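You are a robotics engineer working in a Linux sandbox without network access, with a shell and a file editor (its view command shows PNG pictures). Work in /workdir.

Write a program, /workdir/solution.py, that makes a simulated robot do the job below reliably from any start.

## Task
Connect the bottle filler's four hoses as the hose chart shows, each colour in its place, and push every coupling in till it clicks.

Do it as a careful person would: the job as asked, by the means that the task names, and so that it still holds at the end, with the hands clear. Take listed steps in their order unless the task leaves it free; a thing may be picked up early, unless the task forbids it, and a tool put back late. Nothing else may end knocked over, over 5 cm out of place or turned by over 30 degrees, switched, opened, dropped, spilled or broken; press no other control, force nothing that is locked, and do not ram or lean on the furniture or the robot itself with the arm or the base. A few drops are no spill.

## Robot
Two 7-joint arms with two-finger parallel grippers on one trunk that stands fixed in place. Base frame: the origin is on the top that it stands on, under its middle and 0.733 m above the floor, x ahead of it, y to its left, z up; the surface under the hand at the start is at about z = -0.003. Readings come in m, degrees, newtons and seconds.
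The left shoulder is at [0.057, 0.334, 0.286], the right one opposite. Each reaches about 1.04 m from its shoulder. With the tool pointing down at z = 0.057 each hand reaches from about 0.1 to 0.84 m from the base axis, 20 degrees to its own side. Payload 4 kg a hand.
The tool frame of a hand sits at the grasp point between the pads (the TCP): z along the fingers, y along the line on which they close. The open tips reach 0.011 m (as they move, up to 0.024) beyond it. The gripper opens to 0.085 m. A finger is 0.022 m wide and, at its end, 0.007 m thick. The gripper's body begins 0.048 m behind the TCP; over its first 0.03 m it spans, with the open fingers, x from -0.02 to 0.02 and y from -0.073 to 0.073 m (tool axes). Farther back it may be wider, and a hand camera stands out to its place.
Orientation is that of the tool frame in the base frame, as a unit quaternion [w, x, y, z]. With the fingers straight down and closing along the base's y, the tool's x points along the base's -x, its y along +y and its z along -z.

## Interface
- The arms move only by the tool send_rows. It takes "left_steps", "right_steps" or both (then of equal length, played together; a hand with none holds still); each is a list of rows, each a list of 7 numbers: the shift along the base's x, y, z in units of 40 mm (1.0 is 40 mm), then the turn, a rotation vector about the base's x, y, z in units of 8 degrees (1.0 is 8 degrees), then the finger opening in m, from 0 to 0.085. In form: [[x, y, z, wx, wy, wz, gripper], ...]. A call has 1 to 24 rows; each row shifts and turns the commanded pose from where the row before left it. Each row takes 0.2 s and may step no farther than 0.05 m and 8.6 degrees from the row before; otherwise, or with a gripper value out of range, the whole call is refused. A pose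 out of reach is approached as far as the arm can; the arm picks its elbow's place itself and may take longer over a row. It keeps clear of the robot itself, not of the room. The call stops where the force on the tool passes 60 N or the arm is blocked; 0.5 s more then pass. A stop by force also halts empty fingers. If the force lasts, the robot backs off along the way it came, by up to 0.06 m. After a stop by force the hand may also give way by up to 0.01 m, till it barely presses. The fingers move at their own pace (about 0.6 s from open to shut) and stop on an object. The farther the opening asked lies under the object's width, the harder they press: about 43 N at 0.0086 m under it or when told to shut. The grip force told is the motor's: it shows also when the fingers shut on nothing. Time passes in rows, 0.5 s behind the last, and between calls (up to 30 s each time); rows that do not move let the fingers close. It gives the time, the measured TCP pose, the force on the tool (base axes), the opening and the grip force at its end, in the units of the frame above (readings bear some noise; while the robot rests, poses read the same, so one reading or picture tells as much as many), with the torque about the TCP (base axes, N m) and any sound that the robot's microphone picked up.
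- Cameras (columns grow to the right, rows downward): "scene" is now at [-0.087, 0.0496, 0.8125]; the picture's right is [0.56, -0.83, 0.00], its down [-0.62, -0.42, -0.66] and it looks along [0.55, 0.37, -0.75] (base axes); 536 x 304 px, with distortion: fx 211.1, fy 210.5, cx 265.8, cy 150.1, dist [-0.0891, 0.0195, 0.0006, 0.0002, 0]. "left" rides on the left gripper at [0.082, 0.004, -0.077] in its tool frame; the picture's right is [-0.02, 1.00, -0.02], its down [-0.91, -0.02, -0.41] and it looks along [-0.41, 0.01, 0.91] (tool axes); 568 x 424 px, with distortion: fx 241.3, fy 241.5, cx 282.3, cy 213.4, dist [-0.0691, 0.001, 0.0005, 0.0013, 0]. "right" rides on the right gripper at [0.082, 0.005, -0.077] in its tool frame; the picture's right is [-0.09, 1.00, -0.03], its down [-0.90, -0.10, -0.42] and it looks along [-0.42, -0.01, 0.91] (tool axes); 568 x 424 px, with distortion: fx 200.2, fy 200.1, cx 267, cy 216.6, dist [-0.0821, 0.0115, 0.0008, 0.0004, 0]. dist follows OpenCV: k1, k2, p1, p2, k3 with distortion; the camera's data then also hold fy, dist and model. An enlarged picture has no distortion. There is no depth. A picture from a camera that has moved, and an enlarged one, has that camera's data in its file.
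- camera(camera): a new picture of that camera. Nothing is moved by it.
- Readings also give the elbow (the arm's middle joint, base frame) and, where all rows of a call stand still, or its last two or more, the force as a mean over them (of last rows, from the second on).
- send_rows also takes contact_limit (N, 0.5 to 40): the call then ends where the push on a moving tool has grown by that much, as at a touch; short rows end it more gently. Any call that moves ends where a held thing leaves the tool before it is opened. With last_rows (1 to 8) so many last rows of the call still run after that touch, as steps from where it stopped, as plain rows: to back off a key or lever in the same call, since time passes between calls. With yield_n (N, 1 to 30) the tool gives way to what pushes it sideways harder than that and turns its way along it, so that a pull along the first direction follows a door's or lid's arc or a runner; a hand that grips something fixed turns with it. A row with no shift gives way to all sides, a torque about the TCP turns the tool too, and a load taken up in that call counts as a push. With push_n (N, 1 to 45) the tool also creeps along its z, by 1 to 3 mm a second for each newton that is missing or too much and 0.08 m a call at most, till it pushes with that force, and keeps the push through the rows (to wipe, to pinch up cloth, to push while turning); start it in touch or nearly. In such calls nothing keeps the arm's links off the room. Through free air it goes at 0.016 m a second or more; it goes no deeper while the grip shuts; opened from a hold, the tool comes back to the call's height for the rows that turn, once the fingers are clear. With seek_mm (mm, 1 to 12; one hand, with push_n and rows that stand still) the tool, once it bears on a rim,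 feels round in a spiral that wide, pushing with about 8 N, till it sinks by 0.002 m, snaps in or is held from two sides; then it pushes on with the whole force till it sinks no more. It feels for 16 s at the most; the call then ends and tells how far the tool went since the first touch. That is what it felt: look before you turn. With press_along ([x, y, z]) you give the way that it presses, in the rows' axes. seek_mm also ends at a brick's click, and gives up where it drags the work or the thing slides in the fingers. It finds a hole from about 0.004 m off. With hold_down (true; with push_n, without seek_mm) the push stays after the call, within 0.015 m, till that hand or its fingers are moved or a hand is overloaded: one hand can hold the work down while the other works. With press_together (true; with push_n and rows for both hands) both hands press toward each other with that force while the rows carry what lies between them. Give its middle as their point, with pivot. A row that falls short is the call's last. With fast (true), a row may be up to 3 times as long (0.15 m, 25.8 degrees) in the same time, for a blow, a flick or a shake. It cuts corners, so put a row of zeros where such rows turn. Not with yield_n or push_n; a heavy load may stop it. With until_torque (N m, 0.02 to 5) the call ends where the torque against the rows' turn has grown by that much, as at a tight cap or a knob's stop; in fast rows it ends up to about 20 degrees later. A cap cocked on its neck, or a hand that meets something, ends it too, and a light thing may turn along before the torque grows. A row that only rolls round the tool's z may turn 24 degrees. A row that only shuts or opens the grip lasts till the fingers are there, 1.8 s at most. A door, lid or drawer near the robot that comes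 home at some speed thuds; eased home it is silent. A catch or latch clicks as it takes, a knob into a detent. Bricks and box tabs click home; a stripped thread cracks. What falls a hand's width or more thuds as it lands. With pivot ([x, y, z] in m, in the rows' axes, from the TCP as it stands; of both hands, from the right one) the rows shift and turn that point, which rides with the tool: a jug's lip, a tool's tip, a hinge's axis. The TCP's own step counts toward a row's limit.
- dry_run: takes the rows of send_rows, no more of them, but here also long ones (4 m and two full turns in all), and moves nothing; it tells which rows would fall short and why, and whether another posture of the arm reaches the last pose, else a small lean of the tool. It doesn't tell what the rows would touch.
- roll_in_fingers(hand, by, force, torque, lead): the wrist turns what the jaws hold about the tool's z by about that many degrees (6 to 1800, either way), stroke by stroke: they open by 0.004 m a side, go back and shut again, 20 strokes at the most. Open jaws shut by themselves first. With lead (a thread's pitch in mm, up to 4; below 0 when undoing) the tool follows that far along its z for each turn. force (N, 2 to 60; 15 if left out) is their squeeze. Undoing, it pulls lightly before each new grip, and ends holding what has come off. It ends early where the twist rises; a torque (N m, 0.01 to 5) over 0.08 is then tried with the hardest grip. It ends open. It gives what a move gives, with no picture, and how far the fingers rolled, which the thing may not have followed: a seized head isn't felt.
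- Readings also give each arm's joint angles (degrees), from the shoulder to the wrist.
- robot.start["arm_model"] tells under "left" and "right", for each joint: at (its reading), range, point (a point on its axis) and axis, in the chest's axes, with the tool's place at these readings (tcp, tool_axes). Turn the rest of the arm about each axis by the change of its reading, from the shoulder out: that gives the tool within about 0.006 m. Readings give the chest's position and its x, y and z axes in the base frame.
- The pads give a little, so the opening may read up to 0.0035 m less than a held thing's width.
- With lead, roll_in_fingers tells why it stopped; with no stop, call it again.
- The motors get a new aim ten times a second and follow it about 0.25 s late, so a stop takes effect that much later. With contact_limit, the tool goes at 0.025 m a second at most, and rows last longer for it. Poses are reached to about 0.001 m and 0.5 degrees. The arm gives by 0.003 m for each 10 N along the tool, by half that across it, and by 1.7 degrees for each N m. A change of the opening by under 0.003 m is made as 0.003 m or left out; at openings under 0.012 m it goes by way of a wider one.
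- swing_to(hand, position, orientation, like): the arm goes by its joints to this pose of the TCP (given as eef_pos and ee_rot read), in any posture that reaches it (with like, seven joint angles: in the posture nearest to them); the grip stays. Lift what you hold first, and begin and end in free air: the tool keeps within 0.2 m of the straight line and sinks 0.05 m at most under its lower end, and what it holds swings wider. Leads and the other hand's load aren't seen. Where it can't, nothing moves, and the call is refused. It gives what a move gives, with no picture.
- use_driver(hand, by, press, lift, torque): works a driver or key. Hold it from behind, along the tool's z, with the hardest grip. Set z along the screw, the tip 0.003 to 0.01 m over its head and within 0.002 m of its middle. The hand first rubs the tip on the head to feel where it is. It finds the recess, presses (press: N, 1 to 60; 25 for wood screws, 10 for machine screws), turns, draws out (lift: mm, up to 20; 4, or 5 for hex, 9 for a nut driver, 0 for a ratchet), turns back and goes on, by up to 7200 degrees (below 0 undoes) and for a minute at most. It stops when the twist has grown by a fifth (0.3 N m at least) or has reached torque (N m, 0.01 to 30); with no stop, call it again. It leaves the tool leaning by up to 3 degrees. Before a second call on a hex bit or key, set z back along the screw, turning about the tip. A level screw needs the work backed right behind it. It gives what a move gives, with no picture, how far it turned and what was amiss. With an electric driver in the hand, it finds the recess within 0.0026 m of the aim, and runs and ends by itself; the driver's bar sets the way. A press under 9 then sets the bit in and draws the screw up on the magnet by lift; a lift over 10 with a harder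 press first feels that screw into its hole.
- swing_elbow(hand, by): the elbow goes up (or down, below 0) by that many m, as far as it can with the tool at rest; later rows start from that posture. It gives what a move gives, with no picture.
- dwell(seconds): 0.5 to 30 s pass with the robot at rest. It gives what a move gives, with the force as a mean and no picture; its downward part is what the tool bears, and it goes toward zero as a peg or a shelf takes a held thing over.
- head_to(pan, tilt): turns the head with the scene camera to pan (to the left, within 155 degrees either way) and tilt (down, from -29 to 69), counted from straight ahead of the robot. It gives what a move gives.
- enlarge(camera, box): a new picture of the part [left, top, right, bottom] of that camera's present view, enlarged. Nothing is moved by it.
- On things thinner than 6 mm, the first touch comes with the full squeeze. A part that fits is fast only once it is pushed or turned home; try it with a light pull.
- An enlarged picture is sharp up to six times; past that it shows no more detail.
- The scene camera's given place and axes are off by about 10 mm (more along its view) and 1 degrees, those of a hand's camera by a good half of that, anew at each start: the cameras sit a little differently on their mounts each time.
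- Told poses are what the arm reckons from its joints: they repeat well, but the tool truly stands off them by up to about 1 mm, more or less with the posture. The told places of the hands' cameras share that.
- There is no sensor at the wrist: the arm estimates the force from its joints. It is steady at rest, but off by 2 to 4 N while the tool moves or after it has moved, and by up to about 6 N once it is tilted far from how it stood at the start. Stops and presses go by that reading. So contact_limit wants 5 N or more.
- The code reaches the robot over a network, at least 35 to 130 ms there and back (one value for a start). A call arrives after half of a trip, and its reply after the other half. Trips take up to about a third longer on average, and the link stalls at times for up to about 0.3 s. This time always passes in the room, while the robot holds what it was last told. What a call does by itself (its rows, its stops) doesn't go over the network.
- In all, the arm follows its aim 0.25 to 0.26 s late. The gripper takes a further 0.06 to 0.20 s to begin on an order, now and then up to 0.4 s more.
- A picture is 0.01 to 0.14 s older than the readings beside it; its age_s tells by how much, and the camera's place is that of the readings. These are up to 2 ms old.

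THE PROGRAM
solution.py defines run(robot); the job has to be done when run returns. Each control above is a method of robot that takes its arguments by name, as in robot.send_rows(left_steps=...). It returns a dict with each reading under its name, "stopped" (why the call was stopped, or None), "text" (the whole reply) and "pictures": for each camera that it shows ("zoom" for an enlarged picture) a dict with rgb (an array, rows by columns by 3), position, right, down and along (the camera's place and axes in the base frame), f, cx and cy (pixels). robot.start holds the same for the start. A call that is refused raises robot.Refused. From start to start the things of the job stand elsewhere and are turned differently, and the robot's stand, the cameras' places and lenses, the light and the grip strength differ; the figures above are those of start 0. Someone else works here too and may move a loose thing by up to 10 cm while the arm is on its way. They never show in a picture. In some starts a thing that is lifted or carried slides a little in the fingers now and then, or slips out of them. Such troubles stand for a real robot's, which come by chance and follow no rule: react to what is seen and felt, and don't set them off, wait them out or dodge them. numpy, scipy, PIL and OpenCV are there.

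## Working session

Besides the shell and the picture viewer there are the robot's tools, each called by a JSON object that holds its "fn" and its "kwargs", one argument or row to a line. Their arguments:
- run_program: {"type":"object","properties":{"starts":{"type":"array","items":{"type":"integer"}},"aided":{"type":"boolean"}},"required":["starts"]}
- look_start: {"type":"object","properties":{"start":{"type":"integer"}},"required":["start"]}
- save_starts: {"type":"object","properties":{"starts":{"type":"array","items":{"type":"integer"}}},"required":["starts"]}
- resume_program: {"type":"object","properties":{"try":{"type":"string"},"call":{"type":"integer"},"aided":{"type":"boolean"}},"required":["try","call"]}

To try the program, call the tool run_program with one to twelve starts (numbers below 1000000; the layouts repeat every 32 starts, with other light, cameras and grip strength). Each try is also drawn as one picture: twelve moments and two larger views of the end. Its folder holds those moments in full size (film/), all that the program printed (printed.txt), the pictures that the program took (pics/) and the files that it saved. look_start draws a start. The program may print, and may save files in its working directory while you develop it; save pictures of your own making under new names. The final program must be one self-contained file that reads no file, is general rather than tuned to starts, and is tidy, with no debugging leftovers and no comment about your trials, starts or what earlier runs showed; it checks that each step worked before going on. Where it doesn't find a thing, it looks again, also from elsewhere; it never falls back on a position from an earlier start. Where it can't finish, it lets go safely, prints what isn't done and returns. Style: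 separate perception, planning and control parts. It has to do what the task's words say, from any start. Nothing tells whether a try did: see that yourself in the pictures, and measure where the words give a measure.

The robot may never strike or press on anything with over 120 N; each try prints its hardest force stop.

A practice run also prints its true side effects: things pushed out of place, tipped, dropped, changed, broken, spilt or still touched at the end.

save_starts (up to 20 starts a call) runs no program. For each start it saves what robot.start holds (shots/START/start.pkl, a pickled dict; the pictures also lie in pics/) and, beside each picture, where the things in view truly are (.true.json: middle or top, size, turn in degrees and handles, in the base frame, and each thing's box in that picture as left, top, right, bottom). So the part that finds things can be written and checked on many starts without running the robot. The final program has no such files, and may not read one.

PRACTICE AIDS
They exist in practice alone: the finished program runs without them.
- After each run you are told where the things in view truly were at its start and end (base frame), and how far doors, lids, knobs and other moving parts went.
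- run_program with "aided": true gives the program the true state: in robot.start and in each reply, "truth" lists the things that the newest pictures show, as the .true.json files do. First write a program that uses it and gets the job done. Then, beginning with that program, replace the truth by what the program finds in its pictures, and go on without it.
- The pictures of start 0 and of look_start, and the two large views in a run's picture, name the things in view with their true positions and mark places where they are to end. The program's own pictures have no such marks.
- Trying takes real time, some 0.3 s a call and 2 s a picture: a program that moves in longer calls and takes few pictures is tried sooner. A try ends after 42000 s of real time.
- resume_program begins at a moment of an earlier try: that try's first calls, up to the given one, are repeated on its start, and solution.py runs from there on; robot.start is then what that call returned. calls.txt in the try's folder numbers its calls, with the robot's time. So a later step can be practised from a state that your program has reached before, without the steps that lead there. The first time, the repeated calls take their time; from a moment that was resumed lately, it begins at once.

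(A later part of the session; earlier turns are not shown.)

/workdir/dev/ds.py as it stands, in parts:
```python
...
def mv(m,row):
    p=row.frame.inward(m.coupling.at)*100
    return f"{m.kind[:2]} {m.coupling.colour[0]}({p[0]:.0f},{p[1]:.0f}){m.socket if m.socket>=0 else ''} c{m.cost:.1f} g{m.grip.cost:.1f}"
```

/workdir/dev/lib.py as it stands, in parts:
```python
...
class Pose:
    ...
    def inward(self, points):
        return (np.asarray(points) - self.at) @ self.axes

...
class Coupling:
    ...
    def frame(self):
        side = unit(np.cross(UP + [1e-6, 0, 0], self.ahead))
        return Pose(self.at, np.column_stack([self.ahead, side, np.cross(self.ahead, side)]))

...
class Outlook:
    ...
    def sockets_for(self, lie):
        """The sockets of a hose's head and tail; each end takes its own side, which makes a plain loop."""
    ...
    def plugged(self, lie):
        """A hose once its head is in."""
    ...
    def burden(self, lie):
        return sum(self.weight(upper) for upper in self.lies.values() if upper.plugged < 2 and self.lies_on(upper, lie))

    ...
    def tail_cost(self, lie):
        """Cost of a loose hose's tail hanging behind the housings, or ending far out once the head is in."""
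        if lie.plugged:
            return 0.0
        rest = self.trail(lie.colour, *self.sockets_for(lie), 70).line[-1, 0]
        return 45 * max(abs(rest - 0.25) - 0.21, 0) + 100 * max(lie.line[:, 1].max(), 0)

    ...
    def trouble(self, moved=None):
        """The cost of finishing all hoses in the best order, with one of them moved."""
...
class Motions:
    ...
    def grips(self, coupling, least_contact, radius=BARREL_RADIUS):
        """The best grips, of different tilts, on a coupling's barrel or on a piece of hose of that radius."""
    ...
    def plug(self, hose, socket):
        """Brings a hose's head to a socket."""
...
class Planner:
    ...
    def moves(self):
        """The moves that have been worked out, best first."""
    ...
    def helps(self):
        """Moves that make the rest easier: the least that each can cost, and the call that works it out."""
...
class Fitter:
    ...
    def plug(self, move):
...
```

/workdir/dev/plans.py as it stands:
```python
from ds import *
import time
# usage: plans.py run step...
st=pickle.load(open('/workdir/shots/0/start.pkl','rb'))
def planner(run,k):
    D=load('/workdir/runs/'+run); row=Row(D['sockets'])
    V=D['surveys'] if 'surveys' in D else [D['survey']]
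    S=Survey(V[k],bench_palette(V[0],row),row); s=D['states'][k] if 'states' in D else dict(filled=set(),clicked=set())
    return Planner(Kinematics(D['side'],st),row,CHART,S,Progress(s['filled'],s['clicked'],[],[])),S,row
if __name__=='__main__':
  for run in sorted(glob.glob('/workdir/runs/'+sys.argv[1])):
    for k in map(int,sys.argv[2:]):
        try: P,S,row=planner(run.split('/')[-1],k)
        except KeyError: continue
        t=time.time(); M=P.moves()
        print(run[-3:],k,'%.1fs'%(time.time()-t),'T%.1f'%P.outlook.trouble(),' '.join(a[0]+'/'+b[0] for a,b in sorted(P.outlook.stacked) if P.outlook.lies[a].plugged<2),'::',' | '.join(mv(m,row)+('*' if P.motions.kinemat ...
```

View /workdir/tmp/f338.png

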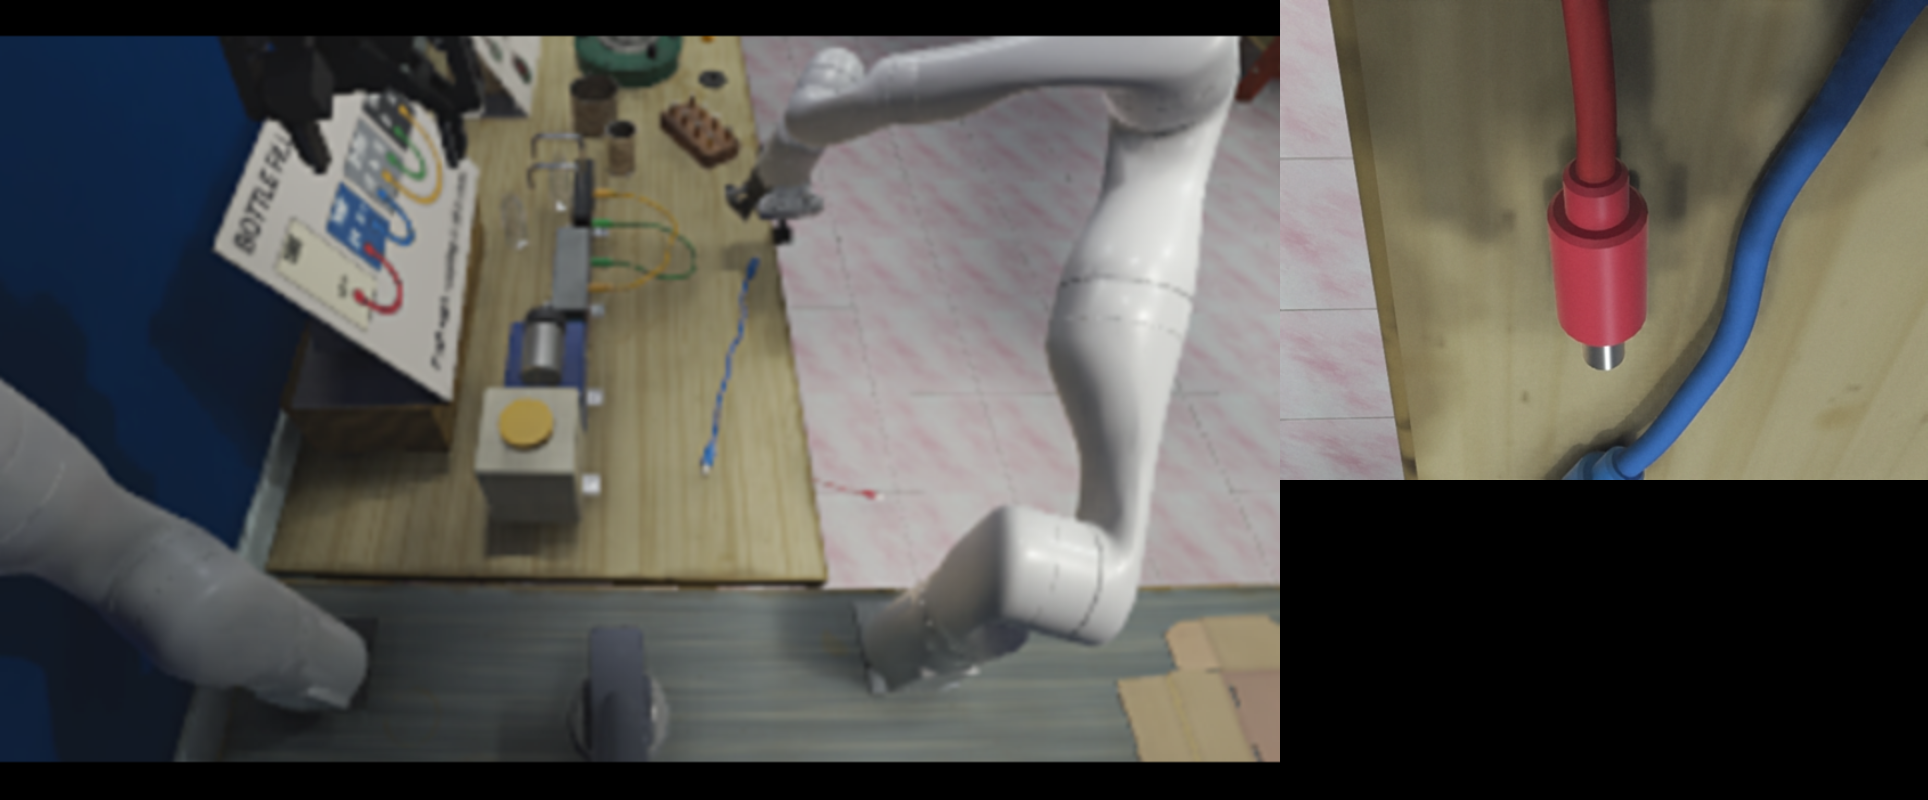

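```bash
cd /workdir/dev && cat lib.py && cat > why.py <<'E'
from plans import *
P,S,row=planner(sys.argv[1],int(sys.argv[2]))
for m in P.moves(): print(mv(m,row), np.rint(row.frame.inward(m.route[-1].at)[:2]*100) if m.route else '')
O=P.outlook
for h,l in P.heads:
    m=h.head.seen and P.motions.plug(h,O.sockets_for(l)[0])
    print(h.colour,np.rint(l.line[-1]*100),h.head.seen,'sock',O.sockets_for(l),'move',m and round(m.cost,2),'grips',[(g.tilt,g.roll,round(g.cost,1)) for g in P.motions.grips(h.head,0.011)],'tail %.1f burden %.1f after %.1f'%(O.tail_cost(l),O.burden(l),O.trouble(O.plugged(l))),np.rint(O.plugged(l).line[-1]*100))
for c,p in sorted(P.helps(),key=lambda x:x[0])[:14]:
    m=p(); print('%.1f'%c,p.func.__name__,p.args[0].colour,np.rint(row.frame.inward(p.args[0].head.at)[:2]*100),np.rint(row.frame.inward(p.args[1][[-1,0]])[:,:2]*100).ravel() if len(p.args)>1 else '',m and round(m.cost,1))
E
python why.py 027_start338 12; echo; python why.py 027_start338 6; echo;  python why.py 027_start338 0
```

```text
"""Connects the bottle filler's four hoses as the hose chart shows.

The file has five parts: geometry, perception (pictures to places), planning (places to
poses), control (poses to robot calls) and the job itself, which ties them together.
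"""
import itertools
from collections import Counter
from dataclasses import dataclass, replace
from functools import lru_cache, partial

import cv2
import numpy as np
from scipy import ndimage
from scipy.cluster.hierarchy import fclusterdata
from scipy.optimize import least_squares
from scipy.sparse.csgraph import dijkstra, minimum_spanning_tree
from scipy.spatial import cKDTree
from scipy.spatial.transform import Rotation

# ======================================================================================
# Geometry
# ======================================================================================

UP = np.array([0.0, 0.0, 1.0])


def unit(vector):
    vector = np.asarray(vector, float)
    return vector / np.maximum(np.linalg.norm(vector, axis=-1, keepdims=True), 1e-12)


def length(vector):
    return np.linalg.norm(vector, axis=-1)


def wrap(degrees):
    return (degrees + 180.0) % 360.0 - 180.0


def turn(axis, degrees):
    return Rotation.from_rotvec(unit(axis) * np.radians(degrees)).as_matrix()


def turn_between(first, second):
    """The rotation vector, in degrees, that takes one set of axes to another."""
    return Rotation.from_matrix(second @ first.T).as_rotvec(degrees=True)


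def heading_of(way):
    return float(np.degrees(np.arctan2(way[1], way[0])))


def pitch_of(way):
    return float(np.degrees(np.arcsin(np.clip(way[2], -1, 1))))


def direction(heading, pitch=0.0):
    heading, pitch = np.radians([heading, pitch])
    return np.array([np.cos(heading) * np.cos(pitch), np.sin(heading) * np.cos(pitch), np.sin(pitch)])


def tool_axes(ahead, tilt, roll=0.0):
    """Axes of a tool whose fingers straddle the direction `ahead`, with its camera behind.

    At no tilt the fingers point down across that direction; tilt swings them forward
    along it, and roll turns the whole hand about it.
    """
    above = turn(ahead, roll) @ unit(UP - ahead * ahead[2])
    sin, cos = np.sin(np.radians(tilt)), np.cos(np.radians(tilt))
    x, z = -ahead * cos - above * sin, ahead * sin - above * cos
    return np.column_stack([x, np.cross(z, x), z])


def lattice(low, high, count=2):
    """Points spread evenly through a box; with a count of two, its corners."""
    return np.array(list(itertools.product(*np.linspace(low, high, count).T)))


def evenly(line, step):
    """Points at equal steps along a line of points."""
    way = np.concatenate([[0], np.cumsum(length(np.diff(line, axis=0)))])
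    return np.column_stack([np.interp(np.arange(0, way[-1] + 1e-9, step), way, column) for column in line.T])


def fit(residuals, guess, step, scale, loss="soft_l1"):
    """Robust least squares with slopes taken over a fixed step; gives values and residuals."""
    def slopes(values):
        return np.column_stack([(residuals(values + nudge) - residuals(values - nudge)) / (2 * step)
                                for nudge in np.eye(len(values)) * step])

    result = least_squares(residuals, guess, slopes, loss=loss, f_scale=scale, max_nfev=40,
                           ftol=1e-5, xtol=1e-5)
    return result.x, result.fun


@dataclass
class Pose:
    """A frame: its origin and its axes (as columns) in the parent frame."""
    at: np.ndarray
    axes: np.ndarray

    def outward(self, points):
        return np.asarray(points) @ self.axes.T + self.at

    def inward(self, points):
        return (np.asarray(points) - self.at) @ self.axes

    def carry(self, child):
        return Pose(self.outward(child.at), self.axes @ child.axes)

    def inverse(self):
        return Pose(-self.at @ self.axes, self.axes.T)

    def shifted(self, by):
        return Pose(self.at + by, self.axes)


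def small_motion(values):
    """A pose from a shift and a rotation vector."""
    return Pose(np.array(values[:3], float), Rotation.from_rotvec(values[3:]).as_matrix())


# ======================================================================================
# Perception: pictures
# ======================================================================================

def camera_pose(picture):
    axes = np.column_stack([picture["right"], picture["down"], picture["along"]])
    return Pose(np.array(picture["position"], float), Rotation.from_matrix(axes).as_matrix())


def sample_pixels(image, pixels):
    """A one-channel image's values at sub-pixel places."""
    return ndimage.map_coordinates(image, [pixels[..., 1], pixels[..., 0]], output=np.float32,
                                   order=1, mode="nearest")


@dataclass
class View:
    """A picture with its pinhole camera; `clear` marks the pixels that show the room."""
    rgb: np.ndarray
    clear: np.ndarray
    camera: Pose
    focal: float
    centre: np.ndarray

    @classmethod
    def stitched(cls, tiles, low, high, focal):
        """Joins enlarged pictures from one standpoint; low and high bound the sight slopes."""
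        size = tuple(int(extent) for extent in np.ceil((high - low) * focal))
        rgb, clear = np.zeros((*size[::-1], 3), np.uint8), np.zeros(size[::-1], np.uint8)
        for tile in tiles:
            zoom = focal / tile["f"]
            shift = -low * focal - zoom * np.array([tile["cx"], tile["cy"]])
            warp = np.column_stack([np.eye(2) * zoom, shift])
            colours = np.asarray(tile["rgb"], np.uint8)
            inside = cv2.warpAffine(np.full(colours.shape[:2], 255, np.uint8), warp, size) == 255
            rgb[inside], clear[inside] = cv2.warpAffine(colours, warp, size)[inside], 1
        return cls(rgb, clear, camera_pose(tiles[0]), focal, -low * focal)

    def corrected(self, arm_error, camera_error):
        return replace(self, camera=arm_error.carry(self.camera).carry(camera_error))

    def project(self, points):
        local = self.camera.inward(points)
        return self.centre + self.focal * local[..., :2] / np.maximum(local[..., 2:], 1e-3)

    def depth(self, points):
        return (points - self.camera.at) @ self.camera.axes[:, 2]

    def rays(self, pixels):
        flat = (np.asarray(pixels, float) - self.centre) / self.focal
        return unit(np.concatenate([flat, np.ones_like(flat[..., :1])], -1) @ self.camera.axes.T)

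    def sample(self, image, points):
        return sample_pixels(image, self.project(points))

    def shows(self, points):
        pixels = np.rint(self.project(points)).astype(int)
        within = np.clip(pixels, 0, np.array(self.clear.shape[::-1]) - 1)
        return (pixels == within).all(-1) & (self.clear[within[..., 1], within[..., 0]] > 0)

    def silhouette(self, solids):
        """The pixels covered by convex solids, each given by its corners."""
        covered = np.zeros_like(self.clear)
        for corners in solids:
            cv2.fillConvexPoly(covered, cv2.convexHull(self.project(corners).astype(np.int32)), 1)
        return covered > 0


# ======================================================================================
# Perception: the row of sockets
# ======================================================================================

SOCKET_NAMES = ("tank OUT", "pump IN", "pump OUT", "splitter IN", "splitter A", "splitter B",
                "spout B", "spout A")
SOCKET_SPACING = np.array([0.0, 0.104, 0.166, 0.241, 0.295, 0.349, 0.428, 0.501])
SOCKET_HEIGHT = 0.054
HOLE_RADIUS, RING_RADIUS = 0.005, 0.012
# Each housing's sockets, half width and height.
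HOUSINGS = (([0], 0.058, 0.175), ([1, 2], 0.062, 0.112), ([3, 4, 5], 0.086, 0.112),
            ([6, 7], 0.068, 0.112))
PUMP, SPLITTER = 1, 2


@dataclass
class Row:
    """The filler's eight sockets, from the tank to the last spout."""
    sockets: np.ndarray

    def __post_init__(self):
        middle = self.sockets.mean(0)
        along = np.linalg.svd((self.sockets - middle) * [1, 1, 0])[2][0]
        self.along = along * np.sign(along @ (self.sockets[-1] - self.sockets[0]))
        self.inward = np.cross(UP, self.along)
        places = (self.sockets - middle) @ self.along
        # The spans within the pump, the splitter and the spouts tell the size of all parts.
        spans = np.array([0, -1, 1, -1, 0, 1, -1, 1])
        self.scale = float(np.clip(spans @ places / (spans @ SOCKET_SPACING), 0.85, 1.15))
        self.height = SOCKET_HEIGHT * self.scale
        origin = middle + self.along * places[0] - self.height * UP
        # On the bench under the tank's socket: x along the row, y into the sockets.
        self.frame = Pose(origin, np.column_stack([self.along, self.inward, UP]))

    def housings(self):
        """Boxes (low corner, high corner) round the tank, pump, splitter and spouts, in the row's frame."""
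        places = self.frame.inward(self.sockets)
        boxes = []
        for numbers, half_width, top in HOUSINGS:
            middle = places[numbers].mean(0) * [1, 1, 0]
            boxes.append(middle + self.scale * np.array([[-half_width, 0, 0], [half_width, 0.11, top]]))
        return np.array(boxes)


def grey_of(view, blur):
    return cv2.GaussianBlur(view.rgb.astype(np.float32).mean(2), (0, 0), blur)


def face_circle(along, radius, count):
    angles = np.linspace(0, 2 * np.pi, count, endpoint=False)[:, None]
    return radius * (np.cos(angles) * along + np.sin(angles) * UP)


def ring_response(view, centres, along):
    """How much each place looks like a dark hole in an evenly light ring."""
    grey = grey_of(view, 0.7)
    hole = np.array([view.sample(grey, centres + offset)
                     for offset in face_circle(along, 0.5 * HOLE_RADIUS, 4)])
    ring = np.array([view.sample(grey, centres + offset)
                     for offset in face_circle(along, 0.48 * (HOLE_RADIUS + RING_RADIUS), 10)])
    contrast = ring.mean(0) - hole.mean(0) - 2 * ring.std(0) - hole.std(0)
    return np.where(view.shows(centres), contrast / (ring.mean(0) + 5), -1.0)


def find_row(view):
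    """The rough places of the sockets, from one standpoint; None if they are not all there."""
    x, y = np.meshgrid(np.arange(0.1, 1.1, 0.0015), np.arange(0.1, 0.7, 0.0018))
    grid = np.stack([x, y + view.camera.at[1], np.full_like(x, SOCKET_HEIGHT - 0.004)], -1)
    response = ring_response(view, grid, direction(0))
    is_peak = (response == ndimage.maximum_filter(response, 9)) & (response > 0.02)
    order = np.argsort(-response[is_peak])[:60]
    peaks = grid[is_peak][order]
    weights = np.minimum(response[is_peak][order] / 0.12, 1.0)

    best_score, best = 5.0, None
    for (i, j), (first, last) in itertools.product(((0, 7), (1, 6)), itertools.permutations(peaks, 2)):
        stride = (last - first) / (SOCKET_SPACING[j] - SOCKET_SPACING[i])
        if not 0.85 < length(stride) < 1.15 or abs(heading_of(stride)) > 25:
            continue
        guess = first + np.outer(SOCKET_SPACING - SOCKET_SPACING[i], stride)
        offsets = peaks - guess[:, None]
        misfit = (offsets @ stride / 0.014) ** 2 + (offsets @ np.cross(UP, stride) / 0.005) ** 2
        votes = weights * np.exp(-misfit ** 2)
        if votes.max(1).sum() > best_score:
            best_score = votes.max(1).sum()
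            best = np.where(votes.max(1)[:, None] > 0.2, peaks[votes.argmax(1)], guess)
    return None if best is None else Row(best)


def spot_socket(view, guess, along, window):
    """The pixel at the middle of the socket that lies within `window` of a guess, or None."""
    if not view.shows(guess + face_circle(along, RING_RADIUS + 0.002, 8)).all():
        return None
    steps = np.arange(-window, window, 0.0007)
    places = guess + steps[:, None, None] * along + steps[None, :, None] * UP
    response = ring_response(view, places, along)
    if response.max() < 0.05:
        return None
    rough = places[np.unravel_index(response.argmax(), response.shape)]
    grey = grey_of(view, 0.8)
    circles = np.array([face_circle(along, radius, 32) for radius in np.arange(0.002, 0.0135, 0.0005)])

    def unevenness(shift):
        values = view.sample(grey, rough + (shift[0] * along + shift[1] * UP) / 1000 + circles)
        return ((values - values.mean(1, keepdims=True)) / values.std()).ravel()

    shift, misfit = fit(unevenness, np.zeros(2), 0.05, 0.3)
    if np.std(misfit) > 0.5 or length(shift) > 2.5:
        return None
    return view.project(rough + (shift[0] * along + shift[1] * UP) / 1000)


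def calibrate(row, sightings):
    """Finds the sockets, the camera's mounting error and the errors of the joints' readings together.

    A sighting is (view with its told camera, the joints' twists, socket number, pixel). Gives
    the row, both errors and the typical miss of a sight line in metres.
    """
    views, twists, numbers, pixels = zip(*sightings)
    origins = np.array([view.camera.at for view in views])
    axes = np.array([view.camera.axes for view in views])
    seen = np.array([(pixel - view.centre) / view.focal for view, pixel in zip(views, pixels)])
    units = np.repeat([0.008, 0.012, 0.002, 0.05], [3, 3, 7, row.sockets.size])

    def unpack(values):
        camera_error, joint_errors, shifts = np.split(values * units, [6, 13])
        return Row(row.sockets + shifts.reshape(-1, 3)), small_motion(camera_error), joint_errors

    def misses(values):
        found, camera_error, joint_errors = unpack(values)
        places, strays = found.sockets[list(numbers)], joint_errors @ np.array(twists)
        told = places - strays[:, :3] - np.cross(strays[:, 3:], places)
        local = camera_error.inward(np.einsum("ni,nij->nj", told - origins, axes))
        return local[:, :2] - seen * local[:, 2:]

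    def residuals(values):
        found = unpack(values)[0]
        out_of_line = found.frame.inward(found.sockets)[:, 1:] - [0, found.height]
        return np.concatenate([misses(values).ravel() / 0.00012,
                               (out_of_line / [0.003, 0.0004]).ravel(), values])

    values, _ = fit(residuals, np.zeros(len(units)), 1e-4, 3.0)
    return *unpack(values), float(np.median(length(misses(values))))


# ======================================================================================
# Perception: colours and the hose chart
# ======================================================================================

COLOURS = ("red", "blue", "yellow", "green")
# Where each colour lies from a pale ground, as (log red/green, log blue/green).
TINTS = np.array([[1.0, 0.1], [-0.7, 0.7], [0.15, -1.1], [-0.8, -0.35]])


def chroma_of(view):
    logs = np.log(cv2.GaussianBlur(view.rgb.astype(np.float32), (0, 0), 0.8) + 6)
    return logs[..., [0, 2]] - logs[..., [1]]


def chroma_within(views, patch):
    return np.concatenate([chroma_of(view)[view.silhouette([patch]) & (view.clear > 0)] for view in views])


class Palette:
    """The four hose colours as one camera sees them on one ground in this light."""

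    def __init__(self, views, ground_patch, grey_patch):
< truncated lines 358-1729 >
...and self.hand.touch(grip.pose) < 0.003

    def rise(self, above=UP):
        """Goes up into free air, well off the filler."""
        hand = self.hand
        clear = hand.pose.shifted(above * 0.045)
        high = hand.kinematics.over(clear)
        if not hand.follow([clear], step=0.015, settle=0):
            hand.follow([clear], step=0.008, settle=0)
        back = high.shifted(0.04 * UP - self.row.inward * max(self.row.frame.inward(high.at)[1] + 0.12, 0))
        hand.follow([high, back] if hand.can_follow([high, back]) else [high], settle=0)

    def let_go(self, above=UP):
        self.hand.set_fingers(max(RELEASE_OPENING, self.hand.opening))
        self.rise(above)

    def pick_up(self, move):
        """Takes the move's coupling; gives it in the tool's frame, or None with the hand withdrawn."""
        hand, expected = self.hand, move.coupling
        found = self.approach(move) and self.confirm(expected)
        if found:
            grip = replace(move.grip, pose=found.frame.carry(expected.frame.inverse()).carry(move.grip.pose))
            if self.descend(grip):
                held = found.placed(hand.pose.inverse())
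                if hand.set_fingers(0.0) and self.holds_barrel():
                    return Coupling(held.colour, held.at * [1, 0, 1], unit(held.ahead * [1, 0, 1]))
        self.let_go(move.grip.above)
        return None

    def carry(self, route):
        return self.hand.follow(route, step=0.016, swing=6.0) and self.holds_barrel()

    def lay_down(self):
        hand = self.hand
        lowest = hand.pose.outward(hand_points(0.017))[:, 2].min()
        hand.touch(hand.pose.shifted(UP * (self.row.frame.at[2] + 0.002 - lowest)))
        self.let_go()

    def push_home(self, move, forces):
        """Pushes harder and harder until the coupling clicks."""
        hand, row = self.hand, self.row
        for force in forces:
            if self.has_clicked() or not hand.push(row.inward, force, row.sockets[move.socket], move.twist):
                break

    def insert(self, gripped, move):
        """Brings the held coupling so deep into its socket that it stays there."""
        hand, row = self.hand, self.row
        for _ in range(2):
            held = self.check_hold(gripped)
            if held is None:
                return False
            for gap in (0.012, 0.003):
                goal = seated(row, move.socket, held.colour, STEM_LENGTH * row.scale + gap)
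                hand.follow([bringing(held, goal, move.roll)], step=0.008)
            self.clicks_before = hand.clicks
            hand.seek(row.inward, ENTERING_FORCE)
            if self.gap(held, move.socket) < 0.85 * STEM_LENGTH * row.scale:
                self.push_home(move, FIRST_FORCES)
            hand.ease_off(row.inward)
            if self.has_clicked() or self.gap(held, move.socket) < 2 * CATCH_GAP:
                return True
            if not self.carry([hand.pose.shifted(-0.015 * row.inward), move.route[-1]]):
                return False
        return False

    def put_back(self, move):
        """Takes whatever is still in the fingers back along the route and lays it down."""
        hand = self.hand
        if hand.width < 0.0015:
            self.let_go()
            return
        reached = np.argmin([length(pose.at - hand.pose.at) for pose in move.route])
        self.carry(move.route[reached::-1])
        self.lay_down()

    def plug(self, move):
        held = self.pick_up(move)
        if held is None:
            return False
        if self.carry(move.route) and self.insert(held, move):
            self.let_go(leaving(self.row, move.roll))
            return True
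        self.put_back(move)
        return False

    def press(self, move):
        hand = self.hand
        if self.approach(move) and self.descend(move.grip) and hand.set_fingers(0.0) and self.holds_barrel():
            self.push_home(move, PRESSING_FORCES)
            hand.ease_off(self.row.inward)
        self.let_go(move.grip.above)
        return self.has_clicked()

    def shift(self, move):
        if self.pick_up(move) is None:
            return False
        carried = self.carry(move.route)
        self.lay_down()
        return carried

    def drag(self, move):
        hand = self.hand
        held = self.approach(move) and self.descend(move.grip) and hand.set_fingers(0.0) and hand.width > 0.0015
        drawn = held and hand.follow(move.route, step=0.012, swing=6.0, contact_limit=18)
        self.let_go()
        return drawn

    def rake(self, move):
        done = self.approach(move) and self.descend(move.grip) and self.hand.follow(move.route, step=0.01)
        self.rise()
        return done

    def perform(self, move):
        """Makes a move of any kind; the hand ends empty and in free air, whether or not it worked."""
        try:
            return getattr(self, move.kind)(move)
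        except self.hand.robot.Refused:
            self.let_go()
            return False


class Job:
    """Looks at the bench and makes the best move, until every coupling has clicked."""

    def __init__(self, hand, row, chart):
        self.hand, self.row, self.chart = hand, row, chart
        self.palette = None
        self.progress = Progress(set(), set(), [], [])

    def survey(self, standpoints):
        hand, row = self.hand, self.row
        region = row.frame.outward([*lattice([-0.12, -0.36, 0.01], [0.63, 0.0, 0.03], 5),
                                    *lattice([-0.02, -0.04, 0.04], [0.52, 0.0, 0.075], 3)])
        views = [hand.look(region, 480) for standpoint in standpoints
                 if hand.travel(viewpoint(hand, row, standpoint, region))]
        if len(views) < 2:
            return None
        self.palette = self.palette or bench_palette(views, row)
        return Survey(views, self.palette, row)

    def review(self, survey):
        """Puts right what is noted of each socket where the pictures show otherwise."""
        progress = self.progress
        for socket, colour in enumerate(self.chart):
            if all(move.socket != socket for move in progress.moves):
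                continue
            gap = survey.seat_gap(socket, colour)
            if survey.is_empty(socket):
                progress.filled.discard(socket)
                progress.clicked.discard(socket)
            elif gap is not None and gap < 2 * CATCH_GAP:
                progress.filled.add(socket)
                # A coupling that sits flush after being pressed twice is home, even if its click went unheard.
                presses = sum(move.kind == "press" and move.socket == socket for move in progress.setbacks)
                if gap < CATCH_GAP / 2 and presses >= 2:
                    progress.clicked.add(socket)
                elif gap > 0.6 * CATCH_GAP and self.hand.clicks < len(progress.clicked):
                    progress.clicked.discard(socket)

    def perform(self, move):
        fitter, progress = Fitter(self.hand, self.row, self.palette), self.progress
        progress.moves.append(move)
        if not fitter.perform(move):
            progress.setbacks.append(move)
        elif move.socket >= 0:
            progress.filled.add(move.socket)
            if fitter.has_clicked():
                progress.clicked.add(move.socket)

    def connect(self):
        vain_looks = 0
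        while vain_looks <= len(SURVEY_STANDPOINTS):
            changes = vain_looks + len(self.progress.setbacks)
            survey = self.survey(SURVEY_STANDPOINTS[changes % len(SURVEY_STANDPOINTS)])
            vain_looks += 1
            if survey is None:
                continue
            self.review(survey)
            if not self.unfinished():
                return
            if len(self.progress.moves) >= MOST_MOVES:
                raise CannotFinish("too many moves have failed")
            for move in Planner(self.hand.kinematics, self.row, self.chart, survey, self.progress).moves()[:1]:
                self.perform(move)
                vain_looks = 0
        raise CannotFinish("no loose coupling can be taken")

    def unfinished(self):
        return [f"{self.chart[socket]} hose in {name}" for socket, name in enumerate(SOCKET_NAMES)
                if socket not in self.progress.clicked]


def run(robot):
    job = None
    try:
        job = Job(*prepare(robot))
        job.connect()
        print("All four hoses are connected, and every coupling has clicked.")
    except (CannotFinish, robot.Refused) as reason:
        print(f"Stopped: {reason}. Not done: {', '.join(job.unfinished()) if job else 'all hoses'}.")
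dr r(-5,-32) c2.5 g0.7 [  1. -26.]
pl b(4,-17)2 c6.3 g0.0 [16. -6.]
pl b(38,-26)3 c8.0 g0.0 [24. -6.]
pl r(29,-26)1 c11.3 g0.0 [10. -6.]
red [ -4. -32.  -2.] True sock (0, 1) move None grips [(42, 14, np.float64(0.7))] tail 0.0 burden 0.0 after 1.7 [ 19. -28.   0.]
blue [  4. -17.   1.] True sock (2, 3) move 0.02 grips [(25, 0, np.float64(0.0)), (32, 0, np.float64(0.1)), (17, 0, np.float64(0.2))] tail 0.0 burden 0.0 after 6.0 [ 35. -29.   0.]
red [ 29. -26.   1.] True sock (1, 0) move 0.02 grips [(25, 0, np.float64(0.0)), (32, 0, np.float64(0.1)), (17, 0, np.float64(0.2))] tail 7.9 burden 0.0 after 3.1 [ -8. -29.   0.]
blue [ 38. -26.   1.] True sock (3, 2) move 0.02 grips [(25, 0, np.float64(0.0)), (32, 0, np.float64(0.1)), (17, 0, np.float64(0.2))] tail 1.7 burden 0.0 after 6.0 [  4. -27.   0.]
1.6 shift red [ -5. -32.] [ -6. -26.  28. -26.] None
1.8 drag red [ -5. -32.] [ -6. -26.  28. -26.] 0.7
3.1 shift red [ 29. -26.] [ 46. -26.  12. -30.] 0.0
3.2 shift red [ -5. -32.] [ -2. -22.  32. -26.] None
3.2 shift red [ 29. -26.] [ 54. -26.  20. -29.] 0.0
3.3 drag red [ 29. -26.] [ 46. -26.  12. -30.] 0.7
3.4 shift red [ -5. -32.] [ -6. -17.  27. -26.] None
3.4 drag red [ -5. -32.] [ -2. -22.  32. -26.] 0.7
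3.4 drag red [ 29. -26.] [ 54. -26.  20. -29.] 0.7
3.4 shift red [ 29. -26.] [ 34. -13.   4. -29.] 2.6
3.5 shift red [ 29. -26.] [ 42. -17.  10. -28.] 1.3
3.5 shift red [ -5. -32.] [ -2. -13.  29. -26.] None
3.6 drag red [ -5. -32.] [ -6. -17.  27. -26.] 0.7
3.6 drag red [ 29. -26.] [ 34. -13.   4. -29.] 0.7

sh r(28,-18) c3.2 g0.0 [ 28. -26.]
pl g(55,-17)6 c5.2 g0.0 [43. -6.]
pl r(-5,-31)0 c6.0 g0.1 [ 1. -6.]
pl y(53,-8)7 c7.3 g0.0 [50. -6.]
pl b(4,-17)2 c9.5 g0.0 [16. -6.]
pl g(21,-7)5 c11.7 g1.9 [35. -6.]
pl b(38,-26)3 c12.3 g0.0 [24. -6.]
pl r(28,-18)1 c12.9 g0.0 [10. -6.]
pl y(18,-9)4 c15.3 g0.2 [29. -6.]
red [ -5. -30.   1.] True sock (0, 1) move 0.34 grips [(25, 0, np.float64(0.0)), (32, 0, np.float64(0.1)), (17, 0, np.float64(0.2))] tail 0.0 burden 0.0 after 5.3 [ 23. -24.   0.]
blue [  4. -17.   1.] True sock (2, 3) move 0.02 grips [(25, 0, np.float64(0.0)), (32, 0, np.float64(0.1)), (17, 0, np.float64(0.2))] tail 0.0 burden 6.5 after 2.7 [ 35. -29.   0.]
yellow [18. -9.  1.] True sock (4, 7) move 0.2 grips [(25, -7, np.float64(0.2)), (32, -7, np.float64(0.3)), (17, 0, np.float64(0.3))] tail 3.4 burden 2.5 after 8.9 [ 56. -17.   0.]
green [21. -7.  1.] True sock (5, 6) move 1.91 grips [(25, 0, np.float64(1.9)), (17, -7, np.float64(2.1)), (8, -7, np.float64(2.3))] tail 5.7 burden 0.0 after 3.8 [ 55. -27.   0.]
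red [ 28. -18.   1.] True sock (1, 0) move 0.02 grips [(25, 0, np.float64(0.0)), (32, 0, np.float64(0.1)), (17, 0, np.float64(0.2))] tail 7.9 burden 0.0 after 4.6 [ -8. -29.   0.]
blue [ 38. -26.   1.] True sock (3, 2) move 0.02 grips [(25, 0, np.float64(0.0)), (32, 0, np.float64(0.1)), (17, 0, np.float64(0.2))] tail 1.7 burden 6.5 after 3.8 [  4. -27.   0.]
yellow [53. -8.  1.] True sock (7, 4) move 0.09 grips [(25, 0, np.float64(0.0)), (32, 0, np.float64(0.1)), (17, 0, np.float64(0.2))] tail 0.0 burden 2.5 after 4.4 [ 22. -15.   0.]
green [ 55. -17.   1.] True sock (6, 5) move 0.02 grips [(25, 0, np.float64(0.0)), (32, 0, np.float64(0.1)), (17, 7, np.float64(0.4))] tail 0.0 burden 0.0 after 4.8 [ 16. -16.   0.]
3.2 shift red [ 28. -18.] [ 30. -26.  -4. -30.] 0.0
3.4 drag red [ 28. -18.] [ 30. -26.  -4. -30.] 0.6
4.7 shift green [21. -7.] [ 10.  -8.  44. -14.] 1.9
4.8 shift green [21. -7.] [ 18. -22.  53. -17.] 1.9
4.9 shift green [21. -7.] [  2.  -8.  37. -13.] 1.9
4.9 shift green [21. -7.] [ 14. -26.  48. -17.] 1.9
4.9 shift red [ 28. -18.] [ 34. -13.   3. -27.] 0.0
4.9 shift green [ 55. -17.] [ 50. -22.  19.  -6.] 0.0
4.9 shift red [ 28. -18.] [ 26.  -8.  -2. -29.] 0.0
4.9 drag green [21. -7.] [ 10.  -8.  44. -14.] 1.0
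5.0 drag green [21. -7.] [ 18. -22.  53. -17.] 1.0
5.0 shift red [ 28. -18.] [ 42. -13.  10. -25.] 0.0
5.1 drag green [21. -7.] [  2.  -8.  37. -13.] 1.0
5.1 shift green [ 55. -17.] [ 46. -26.  18.  -5.] 0.0

sh y(37,-5) c6.2 g0.5 [ 52. -26.]
dr y(37,-5) c6.3 g0.4 [ 48. -24.]
pl g(45,-10)6 c6.5 g0.0 [43. -6.]
pl y(2,-11)4 c9.0 g0.0 [29. -6.]
pl y(37,-5)7 c9.1 g0.5 [50. -6.]
pl r(-5,-31)0 c10.9 g0.1 [ 1. -6.]
pl b(4,-17)2 c16.8 g0.0 [16. -6.]
pl b(38,-26)3 c18.5 g0.0 [24. -6.]
pl r(28,-18)1 c18.7 g0.0 [10. -6.]
red [ 27. -18.   1.] True sock (1, 0) move 0.02 grips [(25, 0, np.float64(0.0)), (32, 0, np.float64(0.1)), (17, 0, np.float64(0.2))] tail 7.9 burden 0.0 after 10.5 [ -8. -29.   0.]
blue [  4. -17.   1.] True sock (2, 3) move 0.02 grips [(25, 0, np.float64(0.0)), (32, 0, np.float64(0.1)), (17, 0, np.float64(0.2))] tail 0.0 burden 6.5 after 9.9 [ 35. -29.   0.]
yellow [  2. -11.   1.] True sock (4, 7) move 0.02 grips [(25, 0, np.float64(0.0)), (32, 0, np.float64(0.1)), (17, 0, np.float64(0.2))] tail 3.4 burden 2.5 after 2.8 [ 52. -25.   0.]
green [ 45. -10.   1.] True sock (6, 5) move 0.02 grips [(25, 0, np.float64(0.0)), (32, 0, np.float64(0.1)), (17, 0, np.float64(0.2))] tail 0.0 burden 0.0 after 6.2 [ 14. -11.   0.]
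red [ -5. -31.   1.] True sock (0, 1) move 0.34 grips [(25, 0, np.float64(0.0)), (32, 0, np.float64(0.1)), (17, 0, np.float64(0.2))] tail 0.0 burden 0.0 after 10.2 [ 23. -25.   0.]
blue [ 38. -26.   1.] True sock (3, 2) move 0.02 grips [(25, 0, np.float64(0.0)), (32, 0, np.float64(0.1)), (17, 0, np.float64(0.2))] tail 1.7 burden 6.5 after 9.9 [  4. -27.   0.]
yellow [37. -5.  1.] True sock (7, 4) move 0.53 grips [(25, 7, np.float64(0.5)), (8, 14, np.float64(1.1))] tail 0.0 burden 2.5 after 5.8 [ 22. -14.   0.]
green [10. -5.  1.] True sock (5, 6) move None grips [] tail 5.7 burden 0.0 after 6.2 [ 53. -29.   0.]
5.7 shift yellow [37. -5.] [ 54. -26.  22. -14.] 0.5
5.9 drag yellow [37. -5.] [ 54. -26.  22. -14.] 0.4
6.3 shift yellow [37. -5.] [ 54. -17.  20. -12.] 0.5
6.4 shift red [ 28. -18.] [ 30. -26.  -4. -30.] 0.0
6.5 drag yellow [37. -5.] [ 54. -17.  20. -12.] 0.4
6.6 drag red [ 28. -18.] [ 30. -26.  -4. -30.] 0.6
6.8 shift yellow [37. -5.] [ 30. -17.  -4. -11.] 0.5
6.9 shift yellow [  2. -11.] [ -2. -26.  28.  -9.] 0.0
6.9 shift yellow [37. -5.] [ 46. -22.  13. -12.] 0.5
6.9 shift yellow [  2. -11.] [ -6. -17.  27.  -7.] 0.0
7.0 drag yellow [37. -5.] [ 30. -17.  -4. -11.] 0.4
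7.1 drag yellow [  2. -11.] [ -2. -26.  28.  -9.] 0.4
7.1 shift yellow [  2. -11.] [-6. -8. 28. -6.] 0.0
7.1 drag yellow [37. -5.] [ 46. -22.  13. -12.] 0.4
```

```bash
cd /workdir && for f in runs/02[236]_*/log.txt; do python - "$f" <<'E'
import sys,re
L=open(sys.argv[1]).read().split('\n'); S=[l for l in L if re.match(r'S\d+ t',l)]; P=[l for l in L if l.startswith('  plan')]
for k,p in enumerate(P):
    m=re.match(r'  plan (shift|drag) (\w+)\((-?\d+),(-?\d+),(-?\d+)\)[^|\[]*\[ *(-?\d+) +(-?\d+)\]',p)
    if m and int(m[7])<=-24 and k+1<len(S):
        c=m[2][0]; f=lambda s:' '.join(re.findall(r' ('+c+r'\([-\d,]+\))',s))
        print(sys.argv[1][5:17],k,m[1],c,(int(m[3]),int(m[4])),'->',(int(m[6]),int(m[7])),'|',f(S[k]),'=>',f(S[k+1]))
E
done
```

```text
022_start16/ 1 shift r (5, -30) -> (-1, -26) | r(4,-30,1) r(38,-23,1) => r(-2,-26,1) r(34,-23,1)
022_start16/ 8 shift y (43, -34) -> (32, -29) | y(43,-34,-2) => y(43,-34,-2)
022_start16/ 10 drag y (43, -34) -> (36, -25) | y(43,-34,-3) => y(34,-28,1)
022_start16/ 12 shift g (53, -12) -> (52, -26) | g(54,-12,1) g(18,-11,1) => g(54,-26,1) g(21,-12,1)
022_start20/ 2 drag y (12, -17) -> (27, -26) | y(46,-22,1) y(12,-17,1) => y(52,-22,1) y(19,-28,1)
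022_start20/ 4 shift y (42, -18) -> (44, -26) | y(10,-23,1) y(42,-18,1) => y(11,-20,1) y(45,-26,1)
022_start20/ 5 drag y (11, -19) -> (8, -25) | y(11,-20,1) y(45,-26,1) => y(-1,-24,1) y(34,-26,1)
022_start20/ 16 shift r (10, -8) -> (-5, -26) | r(10,-8,1) => r(-6,-26,1) r(27,-13,1)
022_start21/ 1 drag g (61, -14) -> (43, -24) | g(61,-14,1) => g(50,-26,1) g(18,-10,1)
022_start21/ 2 shift y (49, -20) -> (52, -26) | y(49,-20,1) y(16,-10,1) => y(53,-25,1) y(21,-12,1)
022_start22/ 0 shift g (8, -13) -> (-5, -26) | g(44,-12,1) g(8,-13,1) => g(-6,-26,0) g(28,-14,1)
022_start22/ 4 drag y (26, -10) -> (37, -25) | y(26,-10,1) => y(32,-29,1)
022_start27/ 0 shift y (10, -10) -> (11, -26) | y(10,-10,1) y(44,-19,1) => y(46,-19,1) y(11,-25,1)
022_start28/ 0 shift b (40, -19) -> (40, -26) | b(6,-17,1) b(40,-19,1) => b(8,-18,1) b(42,-26,1)
022_start30/ 1 shift b (4, -19) -> (-1, -26) | b(39,-22,1) b(4,-19,1) => b(4,-19,1) b(39,-22,1)
022_start30/ 3 shift y (51, -12) -> (52, -26) | y(51,-12,1) y(16,-12,1) => y(51,-12,1) y(16,-12,1)
022_start30/ 4 drag b (4, -19) -> (4, -26) | b(4,-19,1) b(39,-22,1) => b(-2,-25,1) b(33,-22,1)
022_start30/ 18 shift g (-5, -22) -> (-1, -26) | g(-5,-22,1) g(26,-6,1) => g(-5,-22,1) g(26,-6,1)
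022_start31/ 1 shift g (36, -17) -> (48, -26) | g(1,-12,1) g(36,-17,1) => g(16,-14,1) g(49,-26,1)
022_start31/ 4 drag b (9, -16) -> (12, -27) | b(42,-29,1) b(9,-16,1) => b(6,-25,1) b(41,-29,1)
023_start225 7 drag y (26, -20) -> (34, -26) | y(26,-20,1) => y(33,-29,1)
023_start225 8 shift y (33, -29) -> (28, -25) | y(33,-29,1) => y(29,-25,1)
023_start226 3 shift g (42, -12) -> (52, -26) | g(42,-12,1) g(8,-5,1) => g(53,-26,1) g(22,-9,1)
023_start229 4 shift b (14, -19) -> (-1, -26) | b(49,-19,1) b(14,-19,1) => b(33,-20,1) b(-2,-26,1)
023_start230 2 shift g (8, -20) -> (3, -26) | g(43,-12,1) g(8,-20,1) => g(37,-16,1) g(2,-26,1)
023_start230 3 drag g (37, -16) -> (28, -26) | g(37,-16,1) g(2,-26,1) => g(48,-18,1) g(13,-26,1)
023_start230 6 shift g (13, -26) -> (7, -26) | g(48,-18,1) g(13,-26,1) => g(41,-18,1) g(6,-26,1)
023_start241 0 shift y (52, -16) -> (52, -26) | y(21,-2,1) y(52,-16,1) => y(54,-26,1) y(27,-4,1)
023_start241 3 drag y (27, -4) -> (24, -27) | y(54,-26,1) y(27,-4,1) => y(52,-27,1) y(18,-25,1)
023_start243 0 drag g (25, 11) -> (9, -28) | g(28,-18,1) => g(28,-22,1)
023_start243 1 shift g (28, -22) -> (48, -25) | g(28,-22,1) => g(21,-6,1) g(50,-25,1)
023_start243 8 drag b (40, -23) -> (29, -25) | b(40,-23,1) => b(35,-28,1)
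023_start247 2 shift b (33, -21) -> (28, -26) | b(0,-11,1) b(34,-21,1) => b(-2,-10,1) b(29,-26,1)
023_start247 4 drag y (34, -21) -> (31, -24) | y(34,-21,1) y(1,-9,1) => y(38,-26,1) y(6,-11,1)
023_start247 6 drag g (18, -14) -> (30, -25) | g(18,-14,1) => g(25,-29,1)
023_start253 0 shift b (44, -24) -> (52, -26) | b(10,-18,1) b(44,-24,1) => b(18,-20,1) b(53,-26,1)
023_start253 3 drag b (8, -17) -> (13, -25) | b(8,-17,1) b(43,-23,1) => b(6,-25,1) b(42,-23,1)
023_start30/ 0 shift g (7, -13) -> (-5, -26) | g(40,-3,1) g(7,-13,1) => g(-6,-26,1) g(23,-7,1)
026_start264 5 drag y (25, -20) -> (37, -25) | y(25,-20,1) => y(32,-29,1)
026_start264 13 drag b (19, -22) -> (18, -27) | b(19,-22,1) b(54,-20,1) => b(49,-20,1) b(14,-26,1)
026_start266 7 shift b (40, -20) -> (33, -29) | b(40,-20,1) => b(32,-29,1)
026_start267 3 shift r (41, -21) -> (44, -26) | r(41,-21,1) r(6,-22,1) => r(46,-26,1) r(10,-22,1)
026_start268 0 shift y (23, -4) -> (19, -27) | y(58,-11,1) y(23,-4,1) => y(49,-8,1) y(18,-26,1)
026_start268 9 shift b (3, -19) -> (7, -26) | b(38,-24,1) b(3,-19,1) => b(42,-25,1) b(7,-26,1)
026_start269 13 shift r (17, -30) -> (20, -25) | r(17,-30,1) => r(22,-25,1)
026_start270 5 drag r (29, -19) -> (20, -25) | r(-6,-20,1) r(29,-19,1) => r(-5,-19,1) r(29,-26,1)
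```

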